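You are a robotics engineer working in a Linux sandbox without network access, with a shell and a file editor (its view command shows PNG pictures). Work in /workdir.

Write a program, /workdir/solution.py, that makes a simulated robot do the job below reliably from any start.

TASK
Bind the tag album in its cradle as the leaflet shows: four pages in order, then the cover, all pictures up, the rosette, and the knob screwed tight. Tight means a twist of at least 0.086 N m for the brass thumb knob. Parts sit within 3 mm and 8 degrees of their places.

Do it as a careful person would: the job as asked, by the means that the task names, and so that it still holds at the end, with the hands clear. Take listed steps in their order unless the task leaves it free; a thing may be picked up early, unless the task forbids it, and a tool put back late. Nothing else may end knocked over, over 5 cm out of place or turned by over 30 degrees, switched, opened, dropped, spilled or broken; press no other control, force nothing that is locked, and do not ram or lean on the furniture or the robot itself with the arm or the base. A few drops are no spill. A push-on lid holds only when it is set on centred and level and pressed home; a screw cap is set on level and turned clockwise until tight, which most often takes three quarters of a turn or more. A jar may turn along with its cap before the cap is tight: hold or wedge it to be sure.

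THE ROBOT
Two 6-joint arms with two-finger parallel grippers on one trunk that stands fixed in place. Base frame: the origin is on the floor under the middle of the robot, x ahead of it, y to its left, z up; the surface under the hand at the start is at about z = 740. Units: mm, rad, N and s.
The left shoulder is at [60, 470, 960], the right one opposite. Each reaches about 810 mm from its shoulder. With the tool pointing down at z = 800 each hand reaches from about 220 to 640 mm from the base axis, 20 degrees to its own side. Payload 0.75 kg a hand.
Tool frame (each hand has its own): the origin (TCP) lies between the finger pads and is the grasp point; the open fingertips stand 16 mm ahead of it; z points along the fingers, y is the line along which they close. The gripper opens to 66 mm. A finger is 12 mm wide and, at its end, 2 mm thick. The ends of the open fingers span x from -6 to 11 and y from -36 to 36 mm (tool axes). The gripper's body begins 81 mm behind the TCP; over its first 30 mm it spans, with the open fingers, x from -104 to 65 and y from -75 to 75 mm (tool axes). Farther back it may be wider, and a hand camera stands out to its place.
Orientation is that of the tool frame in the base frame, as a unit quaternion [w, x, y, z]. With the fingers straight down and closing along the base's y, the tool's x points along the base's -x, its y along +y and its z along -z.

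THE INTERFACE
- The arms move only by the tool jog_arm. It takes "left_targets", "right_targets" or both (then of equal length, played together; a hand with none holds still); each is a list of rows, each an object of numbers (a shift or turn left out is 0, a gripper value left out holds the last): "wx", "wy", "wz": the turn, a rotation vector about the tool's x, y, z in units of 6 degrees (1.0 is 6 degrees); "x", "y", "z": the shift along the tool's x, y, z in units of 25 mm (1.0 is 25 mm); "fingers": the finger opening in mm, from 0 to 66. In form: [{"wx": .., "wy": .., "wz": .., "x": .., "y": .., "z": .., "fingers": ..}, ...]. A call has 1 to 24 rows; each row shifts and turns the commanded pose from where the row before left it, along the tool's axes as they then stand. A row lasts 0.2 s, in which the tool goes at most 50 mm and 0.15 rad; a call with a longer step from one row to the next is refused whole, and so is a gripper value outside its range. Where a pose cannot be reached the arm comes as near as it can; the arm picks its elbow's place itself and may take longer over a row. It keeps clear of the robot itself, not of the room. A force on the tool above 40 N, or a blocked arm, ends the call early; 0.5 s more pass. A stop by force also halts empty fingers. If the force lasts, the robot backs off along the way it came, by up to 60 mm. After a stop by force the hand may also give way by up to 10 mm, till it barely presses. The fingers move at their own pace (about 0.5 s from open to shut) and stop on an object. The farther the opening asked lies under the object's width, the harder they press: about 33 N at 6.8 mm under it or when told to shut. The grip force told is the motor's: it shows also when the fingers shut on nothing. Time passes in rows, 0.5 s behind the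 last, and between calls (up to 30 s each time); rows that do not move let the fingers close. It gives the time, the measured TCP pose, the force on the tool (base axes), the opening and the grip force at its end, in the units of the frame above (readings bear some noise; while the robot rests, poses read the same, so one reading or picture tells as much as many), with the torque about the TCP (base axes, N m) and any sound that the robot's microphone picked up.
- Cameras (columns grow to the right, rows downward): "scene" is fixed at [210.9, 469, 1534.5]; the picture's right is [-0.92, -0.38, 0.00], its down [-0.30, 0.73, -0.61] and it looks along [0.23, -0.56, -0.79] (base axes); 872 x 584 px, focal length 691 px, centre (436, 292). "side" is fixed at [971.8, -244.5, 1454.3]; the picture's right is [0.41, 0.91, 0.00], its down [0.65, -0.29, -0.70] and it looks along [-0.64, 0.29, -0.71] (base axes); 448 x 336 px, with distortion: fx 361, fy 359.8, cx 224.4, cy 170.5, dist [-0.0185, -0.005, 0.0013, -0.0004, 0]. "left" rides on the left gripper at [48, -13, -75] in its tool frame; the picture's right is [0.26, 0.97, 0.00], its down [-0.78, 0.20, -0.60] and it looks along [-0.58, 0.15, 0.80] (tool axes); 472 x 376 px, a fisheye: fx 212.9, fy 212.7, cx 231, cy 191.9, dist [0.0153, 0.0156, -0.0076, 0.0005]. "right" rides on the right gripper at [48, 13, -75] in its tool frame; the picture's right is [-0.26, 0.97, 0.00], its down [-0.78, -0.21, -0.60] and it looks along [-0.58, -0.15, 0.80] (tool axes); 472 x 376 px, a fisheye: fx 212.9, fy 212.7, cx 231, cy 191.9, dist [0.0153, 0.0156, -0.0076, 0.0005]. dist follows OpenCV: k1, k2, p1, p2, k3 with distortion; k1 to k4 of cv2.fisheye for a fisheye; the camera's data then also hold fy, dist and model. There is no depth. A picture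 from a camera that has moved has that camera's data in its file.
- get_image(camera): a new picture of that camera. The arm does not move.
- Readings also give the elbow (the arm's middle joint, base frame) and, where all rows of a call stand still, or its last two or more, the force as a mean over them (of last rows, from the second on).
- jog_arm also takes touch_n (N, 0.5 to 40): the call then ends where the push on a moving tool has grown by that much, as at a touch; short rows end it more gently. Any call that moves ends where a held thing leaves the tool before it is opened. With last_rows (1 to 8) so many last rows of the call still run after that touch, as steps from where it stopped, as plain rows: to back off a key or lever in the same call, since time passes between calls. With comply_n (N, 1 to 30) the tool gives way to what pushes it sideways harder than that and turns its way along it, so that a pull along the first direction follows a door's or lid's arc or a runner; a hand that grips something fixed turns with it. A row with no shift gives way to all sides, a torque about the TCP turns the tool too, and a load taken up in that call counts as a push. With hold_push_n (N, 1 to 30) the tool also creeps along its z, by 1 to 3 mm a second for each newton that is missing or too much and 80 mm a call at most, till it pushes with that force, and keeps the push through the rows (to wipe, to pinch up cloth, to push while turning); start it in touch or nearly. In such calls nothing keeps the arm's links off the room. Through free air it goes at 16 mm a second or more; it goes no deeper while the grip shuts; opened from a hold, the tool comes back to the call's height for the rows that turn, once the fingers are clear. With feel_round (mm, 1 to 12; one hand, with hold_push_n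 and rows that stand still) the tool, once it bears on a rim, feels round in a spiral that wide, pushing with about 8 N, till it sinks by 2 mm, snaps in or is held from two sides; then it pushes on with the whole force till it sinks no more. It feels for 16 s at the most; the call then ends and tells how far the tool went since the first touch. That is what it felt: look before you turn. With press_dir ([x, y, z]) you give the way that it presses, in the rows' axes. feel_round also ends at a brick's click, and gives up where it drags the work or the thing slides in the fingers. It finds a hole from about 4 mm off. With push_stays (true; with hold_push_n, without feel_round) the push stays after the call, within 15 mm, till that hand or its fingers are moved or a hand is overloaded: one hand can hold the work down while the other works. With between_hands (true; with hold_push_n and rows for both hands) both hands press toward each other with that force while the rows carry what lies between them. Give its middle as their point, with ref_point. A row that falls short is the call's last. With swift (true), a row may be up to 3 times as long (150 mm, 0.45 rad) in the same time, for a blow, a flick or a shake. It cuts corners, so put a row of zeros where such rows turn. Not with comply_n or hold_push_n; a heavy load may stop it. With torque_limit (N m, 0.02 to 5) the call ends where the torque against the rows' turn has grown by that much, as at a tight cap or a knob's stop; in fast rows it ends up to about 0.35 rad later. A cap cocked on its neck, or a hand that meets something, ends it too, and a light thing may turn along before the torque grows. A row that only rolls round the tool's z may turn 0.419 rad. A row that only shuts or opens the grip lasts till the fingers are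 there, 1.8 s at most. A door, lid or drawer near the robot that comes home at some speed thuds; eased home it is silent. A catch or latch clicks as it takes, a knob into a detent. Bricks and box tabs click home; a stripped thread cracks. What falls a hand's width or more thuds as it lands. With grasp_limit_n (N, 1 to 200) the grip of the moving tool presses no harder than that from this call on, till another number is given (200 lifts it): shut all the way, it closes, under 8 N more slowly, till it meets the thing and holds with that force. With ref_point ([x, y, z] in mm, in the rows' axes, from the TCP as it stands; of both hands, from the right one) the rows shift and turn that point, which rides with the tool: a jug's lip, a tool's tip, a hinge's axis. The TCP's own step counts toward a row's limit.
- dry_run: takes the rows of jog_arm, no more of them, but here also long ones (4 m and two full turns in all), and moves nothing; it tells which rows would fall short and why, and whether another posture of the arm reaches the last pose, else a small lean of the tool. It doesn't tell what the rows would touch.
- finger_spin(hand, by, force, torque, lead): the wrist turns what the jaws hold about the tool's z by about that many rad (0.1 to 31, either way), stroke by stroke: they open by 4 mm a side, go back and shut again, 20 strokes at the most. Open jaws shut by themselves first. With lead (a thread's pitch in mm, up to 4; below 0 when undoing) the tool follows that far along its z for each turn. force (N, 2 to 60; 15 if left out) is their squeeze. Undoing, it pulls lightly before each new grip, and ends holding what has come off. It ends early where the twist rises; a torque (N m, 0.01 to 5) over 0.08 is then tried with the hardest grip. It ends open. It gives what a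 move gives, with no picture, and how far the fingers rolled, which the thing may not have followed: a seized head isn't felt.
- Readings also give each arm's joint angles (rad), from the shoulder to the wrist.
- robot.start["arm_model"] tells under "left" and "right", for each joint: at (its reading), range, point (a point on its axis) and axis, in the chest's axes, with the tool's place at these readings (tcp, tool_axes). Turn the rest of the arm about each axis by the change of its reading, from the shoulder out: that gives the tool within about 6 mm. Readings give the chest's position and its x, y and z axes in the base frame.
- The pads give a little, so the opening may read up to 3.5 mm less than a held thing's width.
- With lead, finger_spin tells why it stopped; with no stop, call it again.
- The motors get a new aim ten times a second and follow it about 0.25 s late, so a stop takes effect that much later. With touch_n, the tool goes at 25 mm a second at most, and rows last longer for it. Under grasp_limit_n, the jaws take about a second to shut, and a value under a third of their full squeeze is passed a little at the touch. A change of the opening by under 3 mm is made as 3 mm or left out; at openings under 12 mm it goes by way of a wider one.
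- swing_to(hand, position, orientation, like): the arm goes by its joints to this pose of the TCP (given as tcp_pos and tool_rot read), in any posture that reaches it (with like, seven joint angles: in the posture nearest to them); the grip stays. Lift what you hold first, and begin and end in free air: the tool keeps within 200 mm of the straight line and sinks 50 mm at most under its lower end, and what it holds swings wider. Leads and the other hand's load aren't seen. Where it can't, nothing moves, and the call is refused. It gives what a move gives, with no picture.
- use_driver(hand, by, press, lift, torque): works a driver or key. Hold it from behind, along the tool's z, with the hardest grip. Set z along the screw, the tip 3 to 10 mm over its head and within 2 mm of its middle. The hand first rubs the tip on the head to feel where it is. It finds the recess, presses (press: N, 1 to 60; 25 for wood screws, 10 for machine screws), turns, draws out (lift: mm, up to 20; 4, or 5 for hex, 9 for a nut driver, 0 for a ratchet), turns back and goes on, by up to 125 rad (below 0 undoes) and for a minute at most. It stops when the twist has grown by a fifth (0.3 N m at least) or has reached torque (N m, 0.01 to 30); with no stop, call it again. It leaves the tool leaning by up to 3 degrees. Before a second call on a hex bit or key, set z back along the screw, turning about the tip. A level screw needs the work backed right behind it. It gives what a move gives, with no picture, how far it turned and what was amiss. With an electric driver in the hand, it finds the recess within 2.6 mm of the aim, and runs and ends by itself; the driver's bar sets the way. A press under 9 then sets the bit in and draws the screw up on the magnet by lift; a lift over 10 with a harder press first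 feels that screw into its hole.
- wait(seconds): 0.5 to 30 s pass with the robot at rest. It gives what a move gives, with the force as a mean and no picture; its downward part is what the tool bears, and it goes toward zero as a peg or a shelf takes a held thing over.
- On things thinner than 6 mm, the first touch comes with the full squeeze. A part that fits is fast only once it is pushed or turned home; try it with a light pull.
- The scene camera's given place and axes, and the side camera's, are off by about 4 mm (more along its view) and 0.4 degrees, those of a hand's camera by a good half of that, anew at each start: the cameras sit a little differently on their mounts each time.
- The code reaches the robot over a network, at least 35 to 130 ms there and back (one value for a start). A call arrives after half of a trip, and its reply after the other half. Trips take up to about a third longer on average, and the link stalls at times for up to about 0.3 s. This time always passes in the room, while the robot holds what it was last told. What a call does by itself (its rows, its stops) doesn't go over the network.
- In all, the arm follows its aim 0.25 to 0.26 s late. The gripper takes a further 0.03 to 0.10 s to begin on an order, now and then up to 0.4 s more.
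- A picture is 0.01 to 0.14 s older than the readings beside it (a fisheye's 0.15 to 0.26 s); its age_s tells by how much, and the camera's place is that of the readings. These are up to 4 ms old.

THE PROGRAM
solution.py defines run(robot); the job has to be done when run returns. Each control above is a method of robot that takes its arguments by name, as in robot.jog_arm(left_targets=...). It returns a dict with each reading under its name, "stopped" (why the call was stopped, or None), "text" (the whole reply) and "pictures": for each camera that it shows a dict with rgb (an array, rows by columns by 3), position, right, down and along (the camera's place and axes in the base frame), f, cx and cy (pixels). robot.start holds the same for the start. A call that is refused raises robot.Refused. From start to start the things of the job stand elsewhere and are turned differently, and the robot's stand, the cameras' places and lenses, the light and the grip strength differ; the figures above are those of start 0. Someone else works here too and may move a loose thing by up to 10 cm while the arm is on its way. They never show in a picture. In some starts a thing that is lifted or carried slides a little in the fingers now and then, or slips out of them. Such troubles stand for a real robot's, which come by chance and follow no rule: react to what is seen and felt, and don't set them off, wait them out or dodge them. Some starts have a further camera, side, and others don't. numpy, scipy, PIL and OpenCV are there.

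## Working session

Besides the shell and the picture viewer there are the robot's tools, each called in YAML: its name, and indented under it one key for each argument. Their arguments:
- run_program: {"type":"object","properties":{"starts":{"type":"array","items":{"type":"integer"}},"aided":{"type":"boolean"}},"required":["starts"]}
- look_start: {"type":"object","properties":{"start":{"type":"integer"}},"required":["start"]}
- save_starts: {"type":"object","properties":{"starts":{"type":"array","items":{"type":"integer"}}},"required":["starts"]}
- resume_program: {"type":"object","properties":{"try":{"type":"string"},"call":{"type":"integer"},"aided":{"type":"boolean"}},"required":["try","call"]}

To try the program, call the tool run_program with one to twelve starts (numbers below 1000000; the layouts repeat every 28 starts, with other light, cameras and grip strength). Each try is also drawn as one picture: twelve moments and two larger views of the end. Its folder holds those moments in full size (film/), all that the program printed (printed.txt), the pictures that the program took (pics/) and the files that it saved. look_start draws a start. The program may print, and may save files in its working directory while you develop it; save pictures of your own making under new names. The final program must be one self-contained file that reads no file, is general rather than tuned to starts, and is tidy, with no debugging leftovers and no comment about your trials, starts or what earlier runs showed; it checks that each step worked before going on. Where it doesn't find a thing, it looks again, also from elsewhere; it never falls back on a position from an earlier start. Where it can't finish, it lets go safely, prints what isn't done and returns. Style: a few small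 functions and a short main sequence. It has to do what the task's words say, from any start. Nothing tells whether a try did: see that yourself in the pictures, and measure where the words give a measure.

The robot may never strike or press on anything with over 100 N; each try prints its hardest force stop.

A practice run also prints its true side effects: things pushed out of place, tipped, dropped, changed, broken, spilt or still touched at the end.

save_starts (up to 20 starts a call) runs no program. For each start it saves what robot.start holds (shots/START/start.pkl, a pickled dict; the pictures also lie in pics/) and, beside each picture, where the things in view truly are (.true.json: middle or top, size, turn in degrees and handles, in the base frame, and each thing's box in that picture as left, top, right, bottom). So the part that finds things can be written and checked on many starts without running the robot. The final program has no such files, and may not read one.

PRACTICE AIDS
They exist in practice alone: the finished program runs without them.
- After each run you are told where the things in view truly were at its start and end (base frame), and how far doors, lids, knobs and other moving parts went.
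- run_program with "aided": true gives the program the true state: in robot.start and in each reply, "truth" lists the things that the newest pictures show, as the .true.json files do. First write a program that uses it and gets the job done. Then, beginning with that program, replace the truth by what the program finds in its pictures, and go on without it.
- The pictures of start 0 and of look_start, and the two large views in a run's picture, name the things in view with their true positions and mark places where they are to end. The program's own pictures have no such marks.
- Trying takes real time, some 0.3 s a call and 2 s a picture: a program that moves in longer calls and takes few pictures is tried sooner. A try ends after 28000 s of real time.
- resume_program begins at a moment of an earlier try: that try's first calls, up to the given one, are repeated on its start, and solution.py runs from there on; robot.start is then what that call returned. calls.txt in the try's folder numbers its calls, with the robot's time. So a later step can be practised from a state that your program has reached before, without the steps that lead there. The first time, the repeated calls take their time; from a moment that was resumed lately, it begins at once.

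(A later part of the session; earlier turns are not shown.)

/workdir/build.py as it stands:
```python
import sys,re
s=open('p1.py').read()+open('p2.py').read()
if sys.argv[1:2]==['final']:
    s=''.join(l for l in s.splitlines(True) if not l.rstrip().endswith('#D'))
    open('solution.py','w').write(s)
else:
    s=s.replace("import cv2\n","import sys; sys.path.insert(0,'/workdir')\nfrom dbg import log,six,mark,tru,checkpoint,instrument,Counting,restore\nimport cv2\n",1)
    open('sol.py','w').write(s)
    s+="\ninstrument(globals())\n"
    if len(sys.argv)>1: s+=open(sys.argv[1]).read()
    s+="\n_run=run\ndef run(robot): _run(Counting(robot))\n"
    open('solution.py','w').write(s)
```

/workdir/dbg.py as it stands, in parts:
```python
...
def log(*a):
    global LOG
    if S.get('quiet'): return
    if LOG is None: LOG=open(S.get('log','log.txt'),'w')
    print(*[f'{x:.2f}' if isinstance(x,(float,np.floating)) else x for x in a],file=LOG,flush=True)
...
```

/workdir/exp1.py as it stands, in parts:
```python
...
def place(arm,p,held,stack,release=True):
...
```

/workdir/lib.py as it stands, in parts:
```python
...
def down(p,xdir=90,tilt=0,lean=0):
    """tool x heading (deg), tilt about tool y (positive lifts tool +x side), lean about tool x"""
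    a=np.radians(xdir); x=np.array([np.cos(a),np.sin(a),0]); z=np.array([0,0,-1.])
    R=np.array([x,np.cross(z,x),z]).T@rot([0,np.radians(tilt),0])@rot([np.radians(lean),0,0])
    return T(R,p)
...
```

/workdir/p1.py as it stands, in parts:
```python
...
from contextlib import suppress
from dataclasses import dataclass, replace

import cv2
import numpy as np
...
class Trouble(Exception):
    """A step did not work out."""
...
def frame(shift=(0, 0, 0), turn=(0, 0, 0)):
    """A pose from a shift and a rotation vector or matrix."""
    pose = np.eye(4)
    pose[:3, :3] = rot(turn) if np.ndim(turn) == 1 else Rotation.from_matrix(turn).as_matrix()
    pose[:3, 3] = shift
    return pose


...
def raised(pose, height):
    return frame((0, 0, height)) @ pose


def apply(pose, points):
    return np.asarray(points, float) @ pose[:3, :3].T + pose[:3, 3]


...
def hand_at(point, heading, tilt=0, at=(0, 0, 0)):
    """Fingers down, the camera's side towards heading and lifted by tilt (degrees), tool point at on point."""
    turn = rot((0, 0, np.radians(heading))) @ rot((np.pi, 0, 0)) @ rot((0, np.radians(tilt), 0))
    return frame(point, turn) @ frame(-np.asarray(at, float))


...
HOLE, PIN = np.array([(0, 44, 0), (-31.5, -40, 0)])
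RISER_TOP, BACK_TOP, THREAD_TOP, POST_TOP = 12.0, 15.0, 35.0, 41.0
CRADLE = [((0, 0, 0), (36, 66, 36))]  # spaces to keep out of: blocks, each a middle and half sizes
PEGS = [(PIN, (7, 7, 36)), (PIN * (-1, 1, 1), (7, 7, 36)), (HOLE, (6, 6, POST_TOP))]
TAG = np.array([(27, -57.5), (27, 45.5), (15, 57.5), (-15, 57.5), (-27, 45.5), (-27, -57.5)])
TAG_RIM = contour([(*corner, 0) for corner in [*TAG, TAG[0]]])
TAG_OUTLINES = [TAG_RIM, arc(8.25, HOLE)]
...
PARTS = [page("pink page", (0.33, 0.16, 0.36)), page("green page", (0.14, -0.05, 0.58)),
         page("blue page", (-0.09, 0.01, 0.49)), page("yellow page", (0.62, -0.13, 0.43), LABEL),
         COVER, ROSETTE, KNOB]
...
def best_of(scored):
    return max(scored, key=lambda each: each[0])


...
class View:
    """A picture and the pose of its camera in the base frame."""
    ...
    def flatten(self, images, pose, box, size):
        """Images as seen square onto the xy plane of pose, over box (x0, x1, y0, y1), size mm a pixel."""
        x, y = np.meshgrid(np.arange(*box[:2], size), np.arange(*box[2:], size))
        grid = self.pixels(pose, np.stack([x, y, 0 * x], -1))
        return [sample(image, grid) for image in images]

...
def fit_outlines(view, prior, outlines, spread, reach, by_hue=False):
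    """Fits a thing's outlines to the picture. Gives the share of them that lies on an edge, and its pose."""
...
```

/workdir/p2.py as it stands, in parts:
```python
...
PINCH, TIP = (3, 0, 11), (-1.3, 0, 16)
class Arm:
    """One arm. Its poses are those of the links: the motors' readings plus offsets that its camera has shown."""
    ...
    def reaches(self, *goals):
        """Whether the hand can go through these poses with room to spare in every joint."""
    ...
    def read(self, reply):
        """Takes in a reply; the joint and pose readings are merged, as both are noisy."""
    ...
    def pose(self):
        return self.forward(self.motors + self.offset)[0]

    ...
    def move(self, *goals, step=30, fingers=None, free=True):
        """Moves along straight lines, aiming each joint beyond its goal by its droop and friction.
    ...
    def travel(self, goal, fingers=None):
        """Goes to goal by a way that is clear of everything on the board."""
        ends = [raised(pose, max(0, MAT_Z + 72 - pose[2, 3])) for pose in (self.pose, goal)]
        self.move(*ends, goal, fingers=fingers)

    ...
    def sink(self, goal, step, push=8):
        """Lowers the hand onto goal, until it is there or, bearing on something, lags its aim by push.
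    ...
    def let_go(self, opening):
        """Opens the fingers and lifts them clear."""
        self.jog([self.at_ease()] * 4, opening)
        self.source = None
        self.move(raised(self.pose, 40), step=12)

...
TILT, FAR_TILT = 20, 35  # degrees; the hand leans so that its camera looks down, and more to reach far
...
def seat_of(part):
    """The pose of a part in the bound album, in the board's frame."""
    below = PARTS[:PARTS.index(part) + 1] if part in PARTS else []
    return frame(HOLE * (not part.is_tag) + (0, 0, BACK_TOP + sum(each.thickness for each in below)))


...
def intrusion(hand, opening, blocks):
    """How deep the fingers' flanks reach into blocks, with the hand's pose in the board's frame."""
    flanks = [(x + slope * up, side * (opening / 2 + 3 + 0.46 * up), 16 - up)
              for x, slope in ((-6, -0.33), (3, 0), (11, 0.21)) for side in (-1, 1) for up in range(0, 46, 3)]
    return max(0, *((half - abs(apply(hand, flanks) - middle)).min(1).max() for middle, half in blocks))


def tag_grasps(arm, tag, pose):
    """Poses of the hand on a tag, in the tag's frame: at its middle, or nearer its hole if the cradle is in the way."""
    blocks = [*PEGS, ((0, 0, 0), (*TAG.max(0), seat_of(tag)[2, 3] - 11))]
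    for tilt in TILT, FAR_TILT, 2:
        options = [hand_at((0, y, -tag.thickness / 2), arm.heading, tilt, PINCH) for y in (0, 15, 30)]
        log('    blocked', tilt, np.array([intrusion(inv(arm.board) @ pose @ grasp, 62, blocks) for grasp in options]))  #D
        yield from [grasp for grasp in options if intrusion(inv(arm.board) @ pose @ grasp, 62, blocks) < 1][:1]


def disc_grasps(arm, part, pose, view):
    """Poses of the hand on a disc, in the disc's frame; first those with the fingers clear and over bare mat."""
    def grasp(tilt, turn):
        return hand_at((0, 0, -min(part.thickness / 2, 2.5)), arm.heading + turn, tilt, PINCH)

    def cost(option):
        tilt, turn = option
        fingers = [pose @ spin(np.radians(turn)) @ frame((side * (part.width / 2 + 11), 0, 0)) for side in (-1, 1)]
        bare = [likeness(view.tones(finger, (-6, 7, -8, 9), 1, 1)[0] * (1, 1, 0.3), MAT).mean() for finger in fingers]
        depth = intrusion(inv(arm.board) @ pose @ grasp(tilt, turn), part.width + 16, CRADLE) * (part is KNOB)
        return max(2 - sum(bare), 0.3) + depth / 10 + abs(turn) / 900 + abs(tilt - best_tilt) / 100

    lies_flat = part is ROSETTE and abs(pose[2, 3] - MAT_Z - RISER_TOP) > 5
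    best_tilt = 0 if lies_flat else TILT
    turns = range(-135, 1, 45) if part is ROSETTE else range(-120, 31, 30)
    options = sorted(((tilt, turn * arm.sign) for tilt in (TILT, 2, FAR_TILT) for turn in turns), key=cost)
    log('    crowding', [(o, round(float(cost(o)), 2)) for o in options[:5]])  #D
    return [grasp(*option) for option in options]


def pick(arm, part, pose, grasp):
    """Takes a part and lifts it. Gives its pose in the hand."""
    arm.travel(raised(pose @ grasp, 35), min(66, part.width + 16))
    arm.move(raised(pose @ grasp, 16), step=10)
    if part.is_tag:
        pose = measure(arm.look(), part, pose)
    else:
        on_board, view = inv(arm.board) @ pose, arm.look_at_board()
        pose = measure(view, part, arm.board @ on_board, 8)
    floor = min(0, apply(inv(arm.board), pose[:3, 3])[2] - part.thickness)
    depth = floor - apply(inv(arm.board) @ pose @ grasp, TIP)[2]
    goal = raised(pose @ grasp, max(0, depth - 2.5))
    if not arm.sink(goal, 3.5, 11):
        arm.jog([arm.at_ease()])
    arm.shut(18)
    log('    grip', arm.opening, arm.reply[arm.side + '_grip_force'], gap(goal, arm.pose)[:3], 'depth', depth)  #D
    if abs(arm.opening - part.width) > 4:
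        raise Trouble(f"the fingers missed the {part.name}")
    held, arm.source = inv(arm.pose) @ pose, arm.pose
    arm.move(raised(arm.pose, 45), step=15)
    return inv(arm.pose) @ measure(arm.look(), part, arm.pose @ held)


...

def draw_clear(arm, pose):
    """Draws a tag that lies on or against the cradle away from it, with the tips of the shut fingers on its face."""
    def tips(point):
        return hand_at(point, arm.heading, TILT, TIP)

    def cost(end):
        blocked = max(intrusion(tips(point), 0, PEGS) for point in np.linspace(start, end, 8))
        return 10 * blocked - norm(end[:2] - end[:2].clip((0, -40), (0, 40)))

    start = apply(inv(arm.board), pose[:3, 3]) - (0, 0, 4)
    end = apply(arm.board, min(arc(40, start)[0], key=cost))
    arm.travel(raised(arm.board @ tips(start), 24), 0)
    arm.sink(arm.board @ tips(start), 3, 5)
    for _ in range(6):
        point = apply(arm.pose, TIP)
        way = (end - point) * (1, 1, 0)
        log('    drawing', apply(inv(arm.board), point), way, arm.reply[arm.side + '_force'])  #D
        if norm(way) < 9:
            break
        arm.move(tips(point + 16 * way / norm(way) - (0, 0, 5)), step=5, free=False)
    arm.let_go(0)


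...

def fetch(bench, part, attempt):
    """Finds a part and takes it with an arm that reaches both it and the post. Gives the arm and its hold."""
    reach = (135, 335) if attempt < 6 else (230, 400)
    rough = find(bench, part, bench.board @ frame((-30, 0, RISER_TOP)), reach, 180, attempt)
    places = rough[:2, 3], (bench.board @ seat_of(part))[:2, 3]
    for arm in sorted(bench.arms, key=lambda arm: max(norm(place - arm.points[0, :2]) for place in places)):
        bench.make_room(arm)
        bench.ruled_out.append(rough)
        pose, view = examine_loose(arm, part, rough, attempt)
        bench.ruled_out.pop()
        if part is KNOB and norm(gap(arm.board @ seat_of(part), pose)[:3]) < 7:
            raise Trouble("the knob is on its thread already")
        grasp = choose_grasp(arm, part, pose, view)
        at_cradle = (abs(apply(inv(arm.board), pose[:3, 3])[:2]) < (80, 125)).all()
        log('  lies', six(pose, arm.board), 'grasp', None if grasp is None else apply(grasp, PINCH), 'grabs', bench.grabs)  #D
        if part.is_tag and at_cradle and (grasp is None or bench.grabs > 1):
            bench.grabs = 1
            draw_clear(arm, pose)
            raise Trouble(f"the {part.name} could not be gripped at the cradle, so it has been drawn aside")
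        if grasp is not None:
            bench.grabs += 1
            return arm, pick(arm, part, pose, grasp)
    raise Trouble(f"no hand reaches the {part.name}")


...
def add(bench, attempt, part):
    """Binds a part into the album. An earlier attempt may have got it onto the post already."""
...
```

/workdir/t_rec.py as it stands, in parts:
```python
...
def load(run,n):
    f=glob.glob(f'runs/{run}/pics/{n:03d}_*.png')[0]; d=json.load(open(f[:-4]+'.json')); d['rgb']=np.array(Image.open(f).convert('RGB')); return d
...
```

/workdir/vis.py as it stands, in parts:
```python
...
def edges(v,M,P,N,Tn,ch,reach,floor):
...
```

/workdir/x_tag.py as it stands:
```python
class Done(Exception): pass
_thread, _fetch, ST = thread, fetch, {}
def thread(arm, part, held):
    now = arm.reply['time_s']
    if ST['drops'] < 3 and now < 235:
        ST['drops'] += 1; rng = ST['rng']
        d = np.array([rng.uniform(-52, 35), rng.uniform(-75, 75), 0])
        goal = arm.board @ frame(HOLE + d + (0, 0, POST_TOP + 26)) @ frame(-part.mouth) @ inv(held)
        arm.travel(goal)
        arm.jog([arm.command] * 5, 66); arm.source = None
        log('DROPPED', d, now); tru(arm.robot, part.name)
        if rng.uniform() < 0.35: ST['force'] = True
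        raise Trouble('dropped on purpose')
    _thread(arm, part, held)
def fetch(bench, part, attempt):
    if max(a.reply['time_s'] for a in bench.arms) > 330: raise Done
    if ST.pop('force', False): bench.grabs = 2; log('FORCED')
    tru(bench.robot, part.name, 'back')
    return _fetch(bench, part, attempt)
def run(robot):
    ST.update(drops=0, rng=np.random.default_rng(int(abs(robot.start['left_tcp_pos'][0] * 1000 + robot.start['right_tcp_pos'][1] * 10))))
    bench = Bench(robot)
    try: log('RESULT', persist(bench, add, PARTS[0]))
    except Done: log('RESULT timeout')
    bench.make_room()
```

```bash
cd /workdir; for s in 2 3 4 8 10 11; do echo "== $s"; grep -a "DROPPED\|FORCED\|  lies\|drawing\|TROUBLE\|  grip \|^        T\|!!\|RESULT" runs/037_start$s/log.txt | sed -n '3,200p' | cut -c1-170 | awk '/drawing/{n++; if(n==1)f=$0; l=$0; next} {if(n){print f; print l, "n=" n; n=0} print}' | sed 's/TROUBLE the pink page could.*/DRAWN/' | head -42; done
```

```text
== 2
    grip 53.30 15.50 [-0.   0.2  0.2] depth -4.95
DROPPED [ -3.3 -12.1   0. ] 97.90
        T ('ag page', [436.0, 2.0, 764.0], -95.0, 0)
TROUBLE dropped on purpose
        T ('ag page', [436.0, 2.0, 764.0], -95.0, 0) ('back cove', [435.0, 20.0, 774.0], -91.0, 0)
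        T ('ag page', [436.0, 2.0, 764.0], -95.0, 0) ('back cove', [435.0, 20.0, 774.0], -91.0, 0)
  lies [  1.2 -17.6  16.5   0.3   0.1  -4.1] grasp [ 0.   0.  -1.2] grabs 0
    grip 54.00 15.70 [-0.8  0.2 -0.9] depth -9.55
DROPPED [-21.6 -73.3   0. ] 135.40
        T ('ag page', [421.0, -56.0, 773.0], -93.0, 27)
TROUBLE dropped on purpose
FORCED
        T ('ag page', [421.0, -56.0, 773.0], -93.0, 27) ('back cove', [420.0, -40.0, 789.0], -98.0, 27)
  lies [-13.4 -76.5  25.2  12.9  23.5   0.6] grasp [ 0.   0.  -1.2] grabs 2
    drawing [-12.1 -76.3  22.9] [-14.5 -38.   -0. ] [-8.9, -8.0, 6.5]
    drawing [ -21.6 -108.5   12.8] [-4.3 -6.   0. ] [10.9, 10.3, -3.6] n=4
DRAWN
        T ('ag page', [415.0, -64.0, 772.0], -90.0, 23) ('back cove', [408.0, -50.0, 787.0], -96.0, 25)
  lies [-20.3 -85.5  23.8  23.2   0.3   0.5] grasp None grabs 1
    drawing [-18.5 -84.9  22.1] [-22.6 -34.8  -0. ] [-0.6, -1.5, 6.1]
    drawing [ -37.3 -120.    11.3] [-3. -0.  0.] [10.9, 8.9, -4.3] n=4
DRAWN
        T ('ag page', [408.0, -74.0, 770.0], -86.0, 21) ('back cove', [400.0, -59.0, 784.0], -91.0, 23)
  lies [-26.7 -95.2  22.4  21.1   0.8   5. ] grasp [ 0.   0.  -1.2] grabs 1
    grip 53.30 15.60 [ 0.1 -1.1  0.1] depth -14.23
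        T ('ag page', [436.0, 23.0, 780.0], -91.0, 26) ('back cove', [408.0, -63.0, 783.0], -80.0, 22)
        T ('ag page', [437.0, 24.0, 779.0], -88.0, 37) ('back cove', [409.0, -66.0, 782.0], -79.0, 21)
        T ('ag page', [436.0, 25.0, 778.0], -87.0, 35) ('back cove', [409.0, -69.0, 782.0], -78.0, 21)
TROUBLE the pink page is not on the post
        T ('ag page', [436.0, 25.0, 778.0], -87.0, 35) ('back cove', [409.0, -69.0, 782.0], -78.0, 21)
RESULT timeout
== 3
    grip 53.10 17.90 [2.1 0.  0. ] depth -5.33
DROPPED [-16.4   5.9   0. ] 92.00
        T ('ag page', [398.0, 25.0, 768.0], -98.0, 24)
TROUBLE dropped on purpose
        T ('ag page', [398.0, 25.0, 768.0], -98.0, 24) ('back cove', [440.0, 10.0, 774.0], -92.0, 0)
  lies [-42.8  15.2  20.6 -12.7 -19.1  -4.5] grasp [ 0.   0.  -1.2] grabs 0
    grip 53.10 17.50 [-0.5  1.5 -0.6] depth -13.76
DROPPED [-12.7  72.6   0. ] 132.70
        T ('ag page', [416.0, 78.0, 761.0], -109.0, 16)
TROUBLE dropped on purpose
FORCED
        T ('ag page', [416.0, 78.0, 761.0], -109.0, 16) ('back cove', [440.0, 10.0, 774.0], -92.0, 0)
  lies [-25.6  69.1  13.8  -7.8 -12.8 -16.6] grasp [ 0.   0.  -1.2] grabs 2
    drawing [-25.2  68.9  12.9] [-26.5  30.6  -0. ] [-13.2, 12.2, 10.7]
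    drawing [-48.1  91.6   3.4] [-4.1  7.3  0. ] [11.8, -9.9, -5.7] n=4
DRAWN
        T ('ag page', [409.0, 82.0, 759.0], -114.0, 15) ('back cove', [440.0, 10.0, 774.0], -92.0, 0)
  lies [-32.6  71.5  12.3  -6.9 -12.4 -21.8] grasp [ 0.   0.  -1.2] grabs 1
    grip 0.00 0.10 [2.4 0.3 7.3] depth -5.25
TROUBLE the fingers missed the pink page
        T ('ag page', [409.0, 82.0, 759.0], -114.0, 15) ('back cove', [440.0, 10.0, 774.0], -92.0, 0)
  lies [-32.8  71.9  12.8  -6.8 -12.5 -21.8] grasp [ 0.   0.  -1.2] grabs 2
    drawing [-31.4  70.9  11.7] [-27.4  31.4  -0. ] [-5.4, 5.3, 10.1]
    drawing [-61.6 104.7  -0.7] [ 2.  -3.2  0. ] [11.1, -9.7, -6.3] n=4
DRAWN
        T ('ag page', [406.0, 84.0, 759.0], -113.0, 21) ('back cove', [440.0, 10.0, 774.0], -92.0, 0)
  lies [-35.9  75.3  12.1  -3.8 -20.7 -21.4] grasp [ 0.   0.  -1.2] grabs 1
    grip 0.00 5.80 [ 1.6 -0.4 13.2] depth -5.18
TROUBLE the fingers missed the pink page
        T ('ag page', [406.0, 84.0, 759.0], -114.0, 21) ('back cove', [440.0, 10.0, 774.0], -92.0, 0)
  lies [-36.   74.2  12.3  -4.1 -20.  -21.7] grasp [ 0.   0.  -1.2] grabs 2
    drawing [-34.8  73.8  11. ] [-27.2  30.8  -0. ] [-7.9, 7.1, 7.6]
    drawing [-61.4 100.1  -0.2] [-1.3  3.9  0. ] [8.3, -7.3, -4.7] n=4
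DRAWN
        T ('ag page', [403.0, 88.0, 758.0], -114.0, 19) ('back cove', [440.0, 10.0, 774.0], -92.0, 0)
  lies [-38.8  78.2  11.   -3.6 -18.8 -22.5] grasp [ 0.   0.  -1.2] grabs 1
    grip 0.00 23.20 [ 1.  -1.1  6.4] depth -4.26
TROUBLE the fingers missed the pink page
RESULT timeout
== 4
    grip 53.10 16.10 [-0.3 -0.5 -0.8] depth -6.16
DROPPED [  6.8 -22.5   0. ] 102.60
        T ('ag page', [443.0, -9.0, 776.0], -93.0, 25)
TROUBLE dropped on purpose
        T ('ag page', [443.0, -9.0, 776.0], -93.0, 25) ('back cove', [438.0, 16.0, 774.0], -95.0, 0)
        T ('ag page', [443.0, -9.0, 776.0], -93.0, 25) ('back cove', [438.0, 16.0, 774.0], -95.0, 0)
  lies [  7.2 -24.5  28.4   0.6 -24.2   1.2] grasp [ 0.   0.  -1.2] grabs 0
    grip 0.00 0.00 [ 2.9 -2.9  8. ] depth -21.86
TROUBLE the fingers missed the pink page
        T ('ag page', [446.0, -10.0, 776.0], -98.0, 26) ('back cove', [439.0, 16.0, 774.0], -95.0, 0)
        T ('ag page', [446.0, -10.0, 776.0], -98.0, 26) ('back cove', [439.0, 16.0, 774.0], -95.0, 0)
  lies [  9.5 -24.2  28.6  -0.7 -25.2  -3.2] grasp [ 0.   0.  -1.2] grabs 1
    grip 0.40 0.00 [ 2.5 -1.7  7.4] depth -22.17
TROUBLE the fingers missed the pink page
        T ('ag page', [446.0, -10.0, 776.0], -104.0, 25) ('back cove', [438.0, 15.0, 774.0], -95.0, 0)
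        T ('ag page', [446.0, -10.0, 776.0], -104.0, 25) ('back cove', [438.0, 15.0, 774.0], -95.0, 0)
  lies [  9.3 -24.8  28.4  -1.9 -23.4  -8.6] grasp [ 0.   0.  -1.2] grabs 2
    drawing [  9.3 -24.9  27.2] [37.4 14.3 -0. ] [-6.3, 8.4, 9.0]
    drawing [ 44.2 -10.1  32.7] [ 1.7  1.4 -0. ] [-14.8, 12.4, 2.3] n=3
DRAWN
        T ('ag page', [453.0, -6.0, 776.0], -116.0, 26) ('back cove', [438.0, 15.0, 774.0], -95.0, 0)
  lies [ 16.5 -20.8  29.4  -3.8 -25.1 -20.8] grasp [ 0.   0.  -1.2] grabs 1
    grip 0.00 13.00 [ 2.9 -1.6  9.1] depth -21.74
TROUBLE the fingers missed the pink page
        T ('ag page', [452.0, -5.0, 776.0], -119.0, 25) ('back cove', [438.0, 15.0, 774.0], -95.0, 0)
  lies [ 15.7 -19.7  28.5  -5.  -24.2 -24. ] grasp [ 0.   0.  -1.2] grabs 2
    drawing [ 17.3 -20.5  28.2] [38.4 -1.4 -0. ] [5.1, -4.6, 6.2]
    drawing [ 62.2 -17.3  18.3] [-6.6 -2.1  0. ] [-18.5, 17.5, 2.6] n=4
DRAWN
        T ('ag page', [476.0, -5.0, 774.0], -141.0, 25) ('back cove', [440.0, 14.0, 774.0], -95.0, 0)
  lies [ 36.6 -16.9  25.9 -24.9   0.2 -43.7] grasp None grabs 1
    drawing [ 37.8 -17.5  26. ] [38.8 -1.7 -0. ] [-4.9, 6.9, 7.1]
    drawing [ 72.3 -15.2  19.2] [ 4.2 -2.   0. ] [-19.7, 18.7, 3.6] n=3
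DRAWN
RESULT timeout
== 8
    grip 53.20 15.10 [ 0.3 -0.9 -0.6] depth -5.28
DROPPED [26.9 54.6  0. ] 100.70
        T ('ag page', [466.0, 58.0, 764.0], -82.0, 18)
TROUBLE dropped on purpose
FORCED
        T ('ag page', [466.0, 58.0, 764.0], -82.0, 18) ('back cove', [435.0, 11.0, 774.0], -91.0, 0)
  lies [ 31.6  47.4  16.3 -10.3  13.    8. ] grasp [ 0.  30.  -1.2] grabs 2
    drawing [32.9 46.8 14.2] [37.8  8.5 -0. ] [-8.3, 7.0, 5.2]
    drawing [71.5 54.5 -2. ] [-0.8  1.2  0. ] [-14.2, 10.3, 3.5] n=4
DRAWN
        T ('ag page', [475.0, 57.0, 762.0], -83.0, 28) ('back cove', [435.0, 11.0, 774.0], -91.0, 0)
  lies [40.  46.7 14.4 -1.6 27.3  7.8] grasp [ 0.  15.  -1.2] grabs 1
    grip 0.00 8.00 [ 0.1 -1.2  7.2] depth -6.65
TROUBLE the fingers missed the pink page
        T ('ag page', [476.0, 57.0, 761.0], -79.0, 27) ('back cove', [435.0, 11.0, 774.0], -91.0, 0)
  lies [40.9 45.9 13.2 -2.4 25.4 11.4] grasp [ 0.   0.  -1.2] grabs 2
    drawing [40.8 44.9 13.9] [39.3  8.9 -0. ] [1.6, -1.9, 3.8]
    drawing [85.4 54.7 14.9] [-5.3 -0.4 -0. ] [-15.5, 10.7, 1.5] n=4
DRAWN
        T ('ag page', [476.0, 57.0, 761.0], -79.0, 27) ('back cove', [435.0, 11.0, 774.0], -91.0, 0)
  lies [41.5 46.5 13.7 -2.4 25.8 11.5] grasp [ 0.   0.  -1.2] grabs 1
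    grip 0.00 2.70 [2.1 2.3 4.8] depth -6.38
TROUBLE the fingers missed the pink page
        T ('ag page', [474.0, 58.0, 761.0], -68.0, 26) ('back cove', [435.0, 11.0, 774.0], -91.0, 0)
  lies [39.9 47.7 13.8 -5.1 25.4 22.3] grasp [ 0.  30.  -1.2] grabs 2
    drawing [42.3 46.9 11.3] [36.9  8.8 -0. ] [-0.6, 1.2, 5.5]
    drawing [74.4 53.9 -1.7] [4.6 2.  0. ] [-14.6, 9.3, 2.9] n=3
DRAWN
        T ('ag page', [476.0, 58.0, 761.0], -67.0, 25) ('back cove', [435.0, 11.0, 774.0], -91.0, 0)
  lies [40.6 47.  12.5 -4.7 23.4 23.3] grasp [ 0.  30.  -1.2] grabs 1
    grip 0.00 6.10 [ 4.4 -2.1  8.1] depth -6.23
TROUBLE the fingers missed the pink page
RESULT timeout
== 10
    grip 53.00 16.70 [ 0.2  0.2 -0.1] depth -6.05
DROPPED [-16.9  40.6   0. ] 49.90
        T ('ag page', [411.0, 76.0, 764.0], -104.0, 0)
TROUBLE dropped on purpose
FORCED
        T ('ag page', [411.0, 76.0, 764.0], -104.0, 0) ('back cove', [444.0, 35.0, 774.0], -90.0, 0)
  lies [-32.6  41.5  17.5   0.2  -0.2 -13.7] grasp [ 0.  30.  -1.2] grabs 2
    drawing [-31.3  40.3  16.3] [-41.3   1.6  -0. ] [-4.2, 4.7, 6.4]
    drawing [-78.1  41.9  -1. ] [ 5.5 -0.4  0. ] [11.4, -10.2, -6.9] n=4
DRAWN
        T ('ag page', [403.0, 75.0, 762.0], -102.0, 27) ('back cove', [444.0, 35.0, 774.0], -90.0, 0)
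  lies [-41.3  40.5  14.6  -2.5 -27.  -11.4] grasp [ 0.   0.  -1.2] grabs 1
    grip 0.00 6.50 [ 1.2 -2.3  6. ] depth -8.46
TROUBLE the fingers missed the pink page
        T ('ag page', [403.0, 75.0, 762.0], -102.0, 28) ('back cove', [444.0, 35.0, 774.0], -90.0, 0)
  lies [-40.9  40.2  14.6  -3.  -27.1 -11.2] grasp [ 0.   0.  -1.2] grabs 2
    drawing [-41.4  39.6  13.5] [-39.5   0.9  -0. ] [-6.0, 5.9, 11.2]
    drawing [-73.7  40.6   0.6] [-7.1 -0.4  0. ] [9.6, -10.9, -7.1] n=3
DRAWN
        T ('ag page', [398.0, 73.0, 760.0], -102.0, 24) ('back cove', [444.0, 35.0, 774.0], -90.0, 0)
  lies [-46.   38.7  12.9  -2.4 -23.2 -11.4] grasp [ 0.   0.  -1.2] grabs 1
    grip 0.00 0.70 [ 1.  -1.8  5.8] depth -6.61
TROUBLE the fingers missed the pink page
        T ('ag page', [399.0, 73.0, 760.0], -104.0, 24) ('back cove', [444.0, 35.0, 774.0], -90.0, 0)
  lies [-45.1  38.4  13.3  -2.9 -23.7 -13.4] grasp [ 0.   0.  -1.2] grabs 2
    drawing [-44.6  36.9  12. ] [-40.5   1.8  -0. ] [-6.5, 5.8, 13.2]
    drawing [-85.2  36.2  -1.4] [0.2 2.2 0. ] [10.2, -10.0, -6.5] n=4
DRAWN
        T ('ag page', [396.0, 70.0, 759.0], -102.0, 22) ('back cove', [444.0, 35.0, 774.0], -90.0, 0)
  lies [-48.9  35.   12.2  -2.3 -21.9 -12.3] grasp [ 0.   0.  -1.2] grabs 1
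    grip 0.00 22.50 [ 1.1 -2.3  5.8] depth -6.02
TROUBLE the fingers missed the pink page
        T ('ag page', [396.0, 69.0, 760.0], -103.0, 23) ('back cove', [444.0, 35.0, 774.0], -90.0, 0)
  lies [-48.2  35.4  12.6  -2.5 -22.2 -12.4] grasp [ 0.   0.  -1.2] grabs 2
    drawing [-47.3  34.2  11.6] [-40.9   1.6  -0. ] [-2.2, 3.7, 13.8]
    drawing [-80.1  34.1   0.8] [-8.   1.3  0. ] [9.7, -9.6, -5.7] n=3
DRAWN
        T ('ag page', [392.0, 67.0, 759.0], -101.0, 21) ('back cove', [444.0, 35.0, 774.0], -90.0, 0)
  lies [-52.   32.4  12.   -1.8 -20.2 -11.1] grasp [ 0.   0.  -1.2] grabs 1
    grip 0.00 0.00 [ 0.8 -0.4  5.5] depth -5.55
TROUBLE the fingers missed the pink page
RESULT timeout
== 11
    grip 53.00 16.50 [ 0.3  0.3 -0.7] depth -5.45
DROPPED [-24.4  -5.4   0. ] 96.90
        T ('ag page', [419.0, 19.0, 778.0], -93.0, 14)
TROUBLE dropped on purpose
FORCED
        T ('ag page', [419.0, 19.0, 778.0], -93.0, 14) ('back cove', [446.0, 26.0, 774.0], -94.0, 0)
  lies [-25.8  -8.   30.9 -13.3  -0.1   0.4] grasp [ 0.   0.  -1.2] grabs 2
    drawing [-24.3  -8.7  28.4] [-41.4   3.2  -0. ] [-3.3, 5.9, 8.1]
    drawing [-59.9  -9.   12.9] [-5.9  1.3  0. ] [12.1, -13.2, -5.6] n=4
DRAWN
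        T ('ag page', [391.0, 21.0, 760.0], -108.0, 19) ('back cove', [446.0, 26.0, 774.0], -93.0, 0)
  lies [-54.9  -8.6  13.2  -0.1 -19.3 -14.3] grasp [ 0.   0.  -1.2] grabs 1
    grip 0.00 0.10 [-1.1  0.4 12.3] depth -6.45
TROUBLE the fingers missed the pink page
        T ('ag page', [391.0, 20.0, 761.0], -109.0, 21) ('back cove', [446.0, 26.0, 774.0], -93.0, 0)
  lies [-54.6  -9.6  13.3  -0.4 -20.5 -14.9] grasp [ 0.   0.  -1.2] grabs 2
    drawing [-54.1  -9.9  11.9] [-40.4   2.7  -0. ] [-5.9, 8.4, 10.9]
    drawing [-91.  -11.   -1.6] [-3.5  1.6  0. ] [10.3, -10.7, -3.3] n=4
DRAWN
        T ('ag page', [388.0, 22.0, 759.0], -103.0, 15) ('back cove', [446.0, 26.0, 774.0], -93.0, 0)
  lies [-57.9  -7.5  11.4   1.4 -14.3  -9.6] grasp [ 0.   0.  -1.2] grabs 1
    grip 0.00 0.10 [ 0.1 -2.3 12.6] depth -4.57
TROUBLE the fingers missed the pink page
        T ('ag page', [388.0, 22.0, 758.0], -103.0, 15) ('back cove', [446.0, 26.0, 774.0], -93.0, 0)
  lies [-58.   -7.6  11.5   1.4 -14.6  -9.5] grasp [ 0.   0.  -1.2] grabs 2
    drawing [-56.5  -9.5  10.7] [-41.3   4.5  -0. ] [-7.6, 7.6, 5.1]
    drawing [-92.  -10.1  -1.6] [-5.9  2.9  0. ] [10.0, -11.6, -2.3] n=4
DRAWN
        T ('ag page', [385.0, 22.0, 758.0], -101.0, 18) ('back cove', [446.0, 26.0, 774.0], -93.0, 0)
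  lies [-60.9  -7.4  10.6  -0.8 -17.7  -6.7] grasp [ 0.   0.  -1.2] grabs 1
    grip 0.00 2.80 [ 1.5 -2.5 12.8] depth -3.78
TROUBLE the fingers missed the pink page
RESULT timeout
```

```bash
cd /workdir; python3 - <<'E'
b=open('p2.py').read()
def sub(s,old,new):
    assert s.count(old)==1,(s.count(old),old); return s.replace(old,new)
def between(s,a,z,new):
    i=s.index(a); j=s.index(z,i); return s[:i]+new+s[j:]
b=between(b,'def tag_grasps(','def disc_grasps(','''def ground(point, tag):
    """The height of what lies under a point of the board's frame while this tag is loose: the album or the mat."""
    return (seat_of(tag)[2, 3] - tag.thickness) * (abs(point[:2]) < (32, 63)).all()


def leans(place):
    return abs(place[2, 0]) > 0.25


def tag_grasps(arm, tag, place):
    """Poses of the hand on a tag, in the tag's frame: at its middle, or nearer its hole if the cradle is in the way."""
    def fits(grasp):
        fingers = apply(place @ grasp, [np.add(PINCH, (0, side * 33, 0)) for side in (-1, 1)])
        room = min(finger[2] - ground(finger, tag) for finger in fingers)
        log('    room', room, intrusion(place @ grasp, 62, PEGS))  #D
        return room > (2 if leans(place) else -6) and intrusion(place @ grasp, 62, PEGS) < 1

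    for tilt in TILT, FAR_TILT, 2:
        options = [hand_at((0, y, -tag.thickness / 2), arm.heading, tilt, PINCH) for y in (0, 15, 30)]
        yield from list(filter(fits, options))[:1]


''')
b=between(b,'def draw_clear(','def fetch(','''def plan_push(arm, place):
    """Where the fingertips start and end to push a tag clear of the cradle, from behind one of its long edges."""
    rim, plans = apply(place, TAG_RIM[0]), []
    for side, y in product((-1, 1), range(-36, 37, 12)):
        edge, way = apply(place, (side * 27, y, 0)), -side * place[:3, 0] * (1, 1, 0) / norm(place[:2, 0])
        length = next(d for d in range(25, 400, 5) if (abs(rim + d * way)[:, :2] > (50, 72)).any(1).all())
        start, end = edge - 6 * way - (0, 0, 7), edge + min(length, 65) * way
        path = np.linspace(start, end, 12) * (1, 1, 0) + (0, 0, BACK_TOP - 3)
        blocked = max(intrusion(hand_at(point, arm.heading, TILT, TIP), 0, PEGS + CHEEKS) for point in path)
        plans.append((edge[2] - length - 10 * blocked - abs(y) / 2, start, end))
    return best_of(plans)[1:]


def push_clear(arm, place):
    """Pushes a tag off what it lies on or against, with the shut fingers bearing lightly down."""
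    start, end = (apply(arm.board, point) for point in plan_push(arm, place))
    arm.travel(hand_at(start + (0, 0, 28), arm.heading, TILT, TIP), 0)
    arm.sink(hand_at(start, arm.heading, TILT, TIP), 3, 5)
    for _ in range(14):
        tips = apply(arm.pose, TIP)
        way = (end - tips) * (1, 1, 0)
        log('    drawing', apply(inv(arm.board), tips), way, arm.reply[arm.side + '_force'])  #D
        if norm(way) < 5:
            break
        arm.move(hand_at(tips + 10 * way / norm(way) - (0, 0, 5), arm.heading, TILT, TIP), step=5, free=False)
    arm.let_go(0)


def choose_grasp(arm, part, pose, view):
    """The best grasp with which the arm reaches both the part and its seat, or None."""
    for grasp in tag_grasps(arm, part, inv(arm.board) @ pose) if part.is_tag else disc_grasps(arm, part, pose, view):
        take, give = pose @ grasp, arm.board @ seat_of(part) @ grasp
        if arm.reaches(raised(take, 45), take, raised(give, 45), give):
            return grasp
    return None


''')
b=between(b,'        grasp = choose_grasp(','        if grasp is not None:','''        grasp, place = choose_grasp(arm, part, pose, view), inv(arm.board) @ pose
        awkward = leans(place) or (abs(place[:2, 3]) < (80, 125)).all()
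        log('  lies', six(place), 'grasp', None if grasp is None else apply(grasp, PINCH), 'grabs', bench.grabs)  #D
        if part.is_tag and awkward and (grasp is None or bench.grabs > 1):
            bench.grabs = 1
            push_clear(arm, place)
            raise Trouble(f"the {part.name} could not be gripped where it lay, so it has been pushed aside")
''')
b=sub(b,'''    floor = min(0, apply(inv(arm.board), pose[:3, 3])[2] - part.thickness)
    depth = floor - apply(inv(arm.board) @ pose @ grasp, TIP)[2]
    goal = raised(pose @ grasp, max(0, depth - 2.5))
''','''    place = inv(arm.board) @ pose
    depth = lowest_grip(part, place[:3, 3]) - apply(place @ grasp, TIP)[2]
    goal = raised(pose @ grasp, max(0, depth))
''')
b=sub(b,'''def pick(arm, part, pose, grasp):
''','''def lowest_grip(part, middle):
    """How low the fingertips may aim: a little into the mat, but on the album not past the part's underside."""
    underside = middle[2] - part.thickness
    on_album = part.is_tag and ground(middle, part) > 0 and underside < ground(middle, part) + 3
    return underside if on_album else min(0, underside) - 2.5


def pick(arm, part, pose, grasp):
''')
open('p2.py','w').write(b)
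a=open('p1.py').read()
a=sub(a,"from dataclasses import dataclass, replace\n","from dataclasses import dataclass, replace\nfrom itertools import product\n")
a=sub(a,"(HOLE, (6, 6, POST_TOP))]\n","(HOLE, (6, 6, POST_TOP))]\nCHEEKS = [((0, 25, 0), (38, 9, 17))]\n")
open('p1.py','w').write(a)
E
sed -i 's/now < 235/now < 150/; s/> 330: raise Done/> 205: raise Done/; /ST\[.force.\] = True/d; s/\* 10))))/* 10) + robot.start["pictures"]["scene"]["rgb"].sum())))/; s/rng.uniform(-52, 35), rng.uniform(-75, 75)/rng.uniform(-45, 35), rng.uniform(-65, 65)/' x_tag.py; tail -6 x_tag.py
python3 build.py final && awk 'length>120' solution.py; cp solution.py final_c.py; python3 - <<'E'
import sys; sys.path.insert(0,'/workdir')
import pickle,time,numpy as np,cv2, final_c as S
class R: pass
r=R(); r.start=pickle.load(open('/workdir/shots/0/start.pkl','rb'))
a=S.Arm(r,'left'); a.board=S.WORK_PLACE
for six in ((-100,190,12,0,0,0),(-100,190,0,0,0,0),(1.2,-17.6,16.5,0,0,-4),(7.2,-24.5,28.4,.6,-24,1),(-41.3,40.5,14.6,-2.5,-27,-11),(40,46.7,14.4,-1.6,27,8),(-54.9,-8.6,13.2,0,-19,-14),(-42.8,15.2,20.6,-12.7,-19,-4.5),(-32.6,71.5,12.3,-7,-12,-22)):
    p=S.frame(six[:3],np.radians(six[3:])); t=time.time()
    print(six,[S.apply(g,S.PINCH)[1].round() for g in S.tag_grasps(a,S.PARTS[0],p)],np.round(S.plan_push(a,p)).tolist(),S.lowest_grip(S.PARTS[0],p[:3,3]),round(time.time()-t,2))
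ims=[]
for n in (2,4):
    d=pickle.load(open(f'/workdir/runs/037_start10/v{n:03d}.pkl','rb')); v=S.View(d['pic'],d['pose'])
    sh,b=S.fit_outlines(v,d['board']@S.frame((0,0,15)),[S.TAG_RIM],(10,.1),14,True)
    im,=v.flatten([v.rgb],b,(-60,60,-90,90),0.25); im=np.uint8(im)[...,::-1].copy()
    for y in range(-80,90,10): cv2.putText(im,str(y),(0,int((y+90)*4)+4),0,.45,(0,255,255),1)
    for x in range(-50,60,10): cv2.putText(im,str(x),(int((x+60)*4)-10,12),0,.45,(0,255,255),1)
    ims.append(im)
cv2.imwrite('/workdir/v/b.png',np.hstack(ims))
E
```

```text
def run(robot):
    ST.update(drops=0, rng=np.random.default_rng(int(abs(robot.start['left_tcp_pos'][0] * 1000 + robot.start['right_tcp_pos'][1] * 10) + robot.start["pictures"]["scene"]["rgb"].sum())))
    bench = Bench(robot)
    try: log('RESULT', persist(bench, add, PARTS[0]))
    except Done: log('RESULT timeout')
    bench.make_room()
(-100, 190, 12, 0, 0, 0) [np.float64(0.0), np.float64(0.0), np.float64(0.0)] [[-133.0, 190.0, 5.0], [-102.0, 190.0, 12.0]] -2.5 0.03
(-100, 190, 0, 0, 0, 0) [np.float64(0.0), np.float64(0.0), np.float64(0.0)] [[-133.0, 190.0, -7.0], [-102.0, 190.0, 0.0]] -5.0 0.03
(1.2, -17.6, 16.5, 0, 0, -4) [np.float64(0.0), np.float64(0.0), np.float64(0.0)] [[-32.0, -15.0, 10.0], [39.0, -20.0, 16.0]] 14.0 0.04
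(7.2, -24.5, 28.4, 0.6, -24, 1) [] [[38.0, -12.0, 32.0], [-33.0, -13.0, 39.0]] -2.5 0.04
(-41.3, 40.5, 14.6, -2.5, -27, -11) [] [[-5.0, 70.0, 20.0], [-50.0, 79.0, 27.0]] -2.5 0.04
(40, 46.7, 14.4, -1.6, 27, 8) [] [[7.0, 66.0, 20.0], [52.0, 73.0, 27.0]] -2.5 0.04
(-54.9, -8.6, 13.2, 0, -19, -14) [np.float64(30.0), np.float64(30.0), np.float64(30.0)] [[-24.0, -17.0, 15.0], [-64.0, -6.0, 22.0]] -2.5 0.03
(-42.8, 15.2, 20.6, -12.7, -19, -4.5) [np.float64(0.0), np.float64(0.0)] [[-13.0, 2.0, 25.0], [-59.0, 4.0, 32.0]] -2.5 0.04
(-32.6, 71.5, 12.3, -7, -12, -22) [np.float64(0.0), np.float64(0.0), np.float64(15.0)] [[2.0, 71.0, 10.0], [-45.0, 89.0, 17.0]] -2.5 0.04
```

View /workdir/v/b.png

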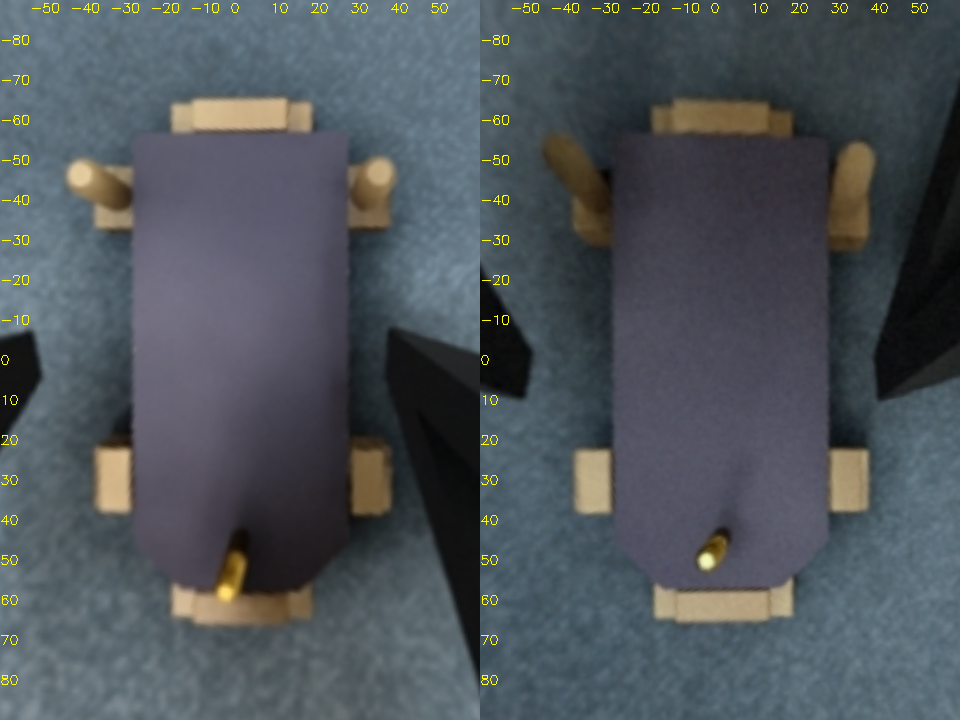

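```bash
cd /workdir; python3 - <<'E'
a=open('p1.py').read(); b=open('p2.py').read()
i=a.index('PEGS = ['); j=a.index('TAG = np.array')
a=a[:i]+'''FITTINGS = [(PIN, (7, 7, 36)), (PIN * (-1, 1, 1), (7, 7, 36)), (HOLE, (6, 6, POST_TOP)),
            ((0, 30, 0), (37, 8, BACK_TOP)), ((0, 0, 0), (17, 66, BACK_TOP - 1))]
'''+a[j:]
a=a.replace("((0, 0, 0), (17, 66, BACK_TOP - 1))]","((0, 62, 0), (17, 5, BACK_TOP)), ((0, -62, 0), (17, 5, BACK_TOP))]")
b=b.replace('PEGS + CHEEKS','FITTINGS').replace('PEGS','FITTINGS')
open('p1.py','w').write(a); open('p2.py','w').write(b)
E
python3 build.py final && awk 'length>120' solution.py; cp solution.py final_c.py; python3 -c "import solution"; python3 build.py x_tag.py; python3 -c "import solution"
```

```text
(no output)
```

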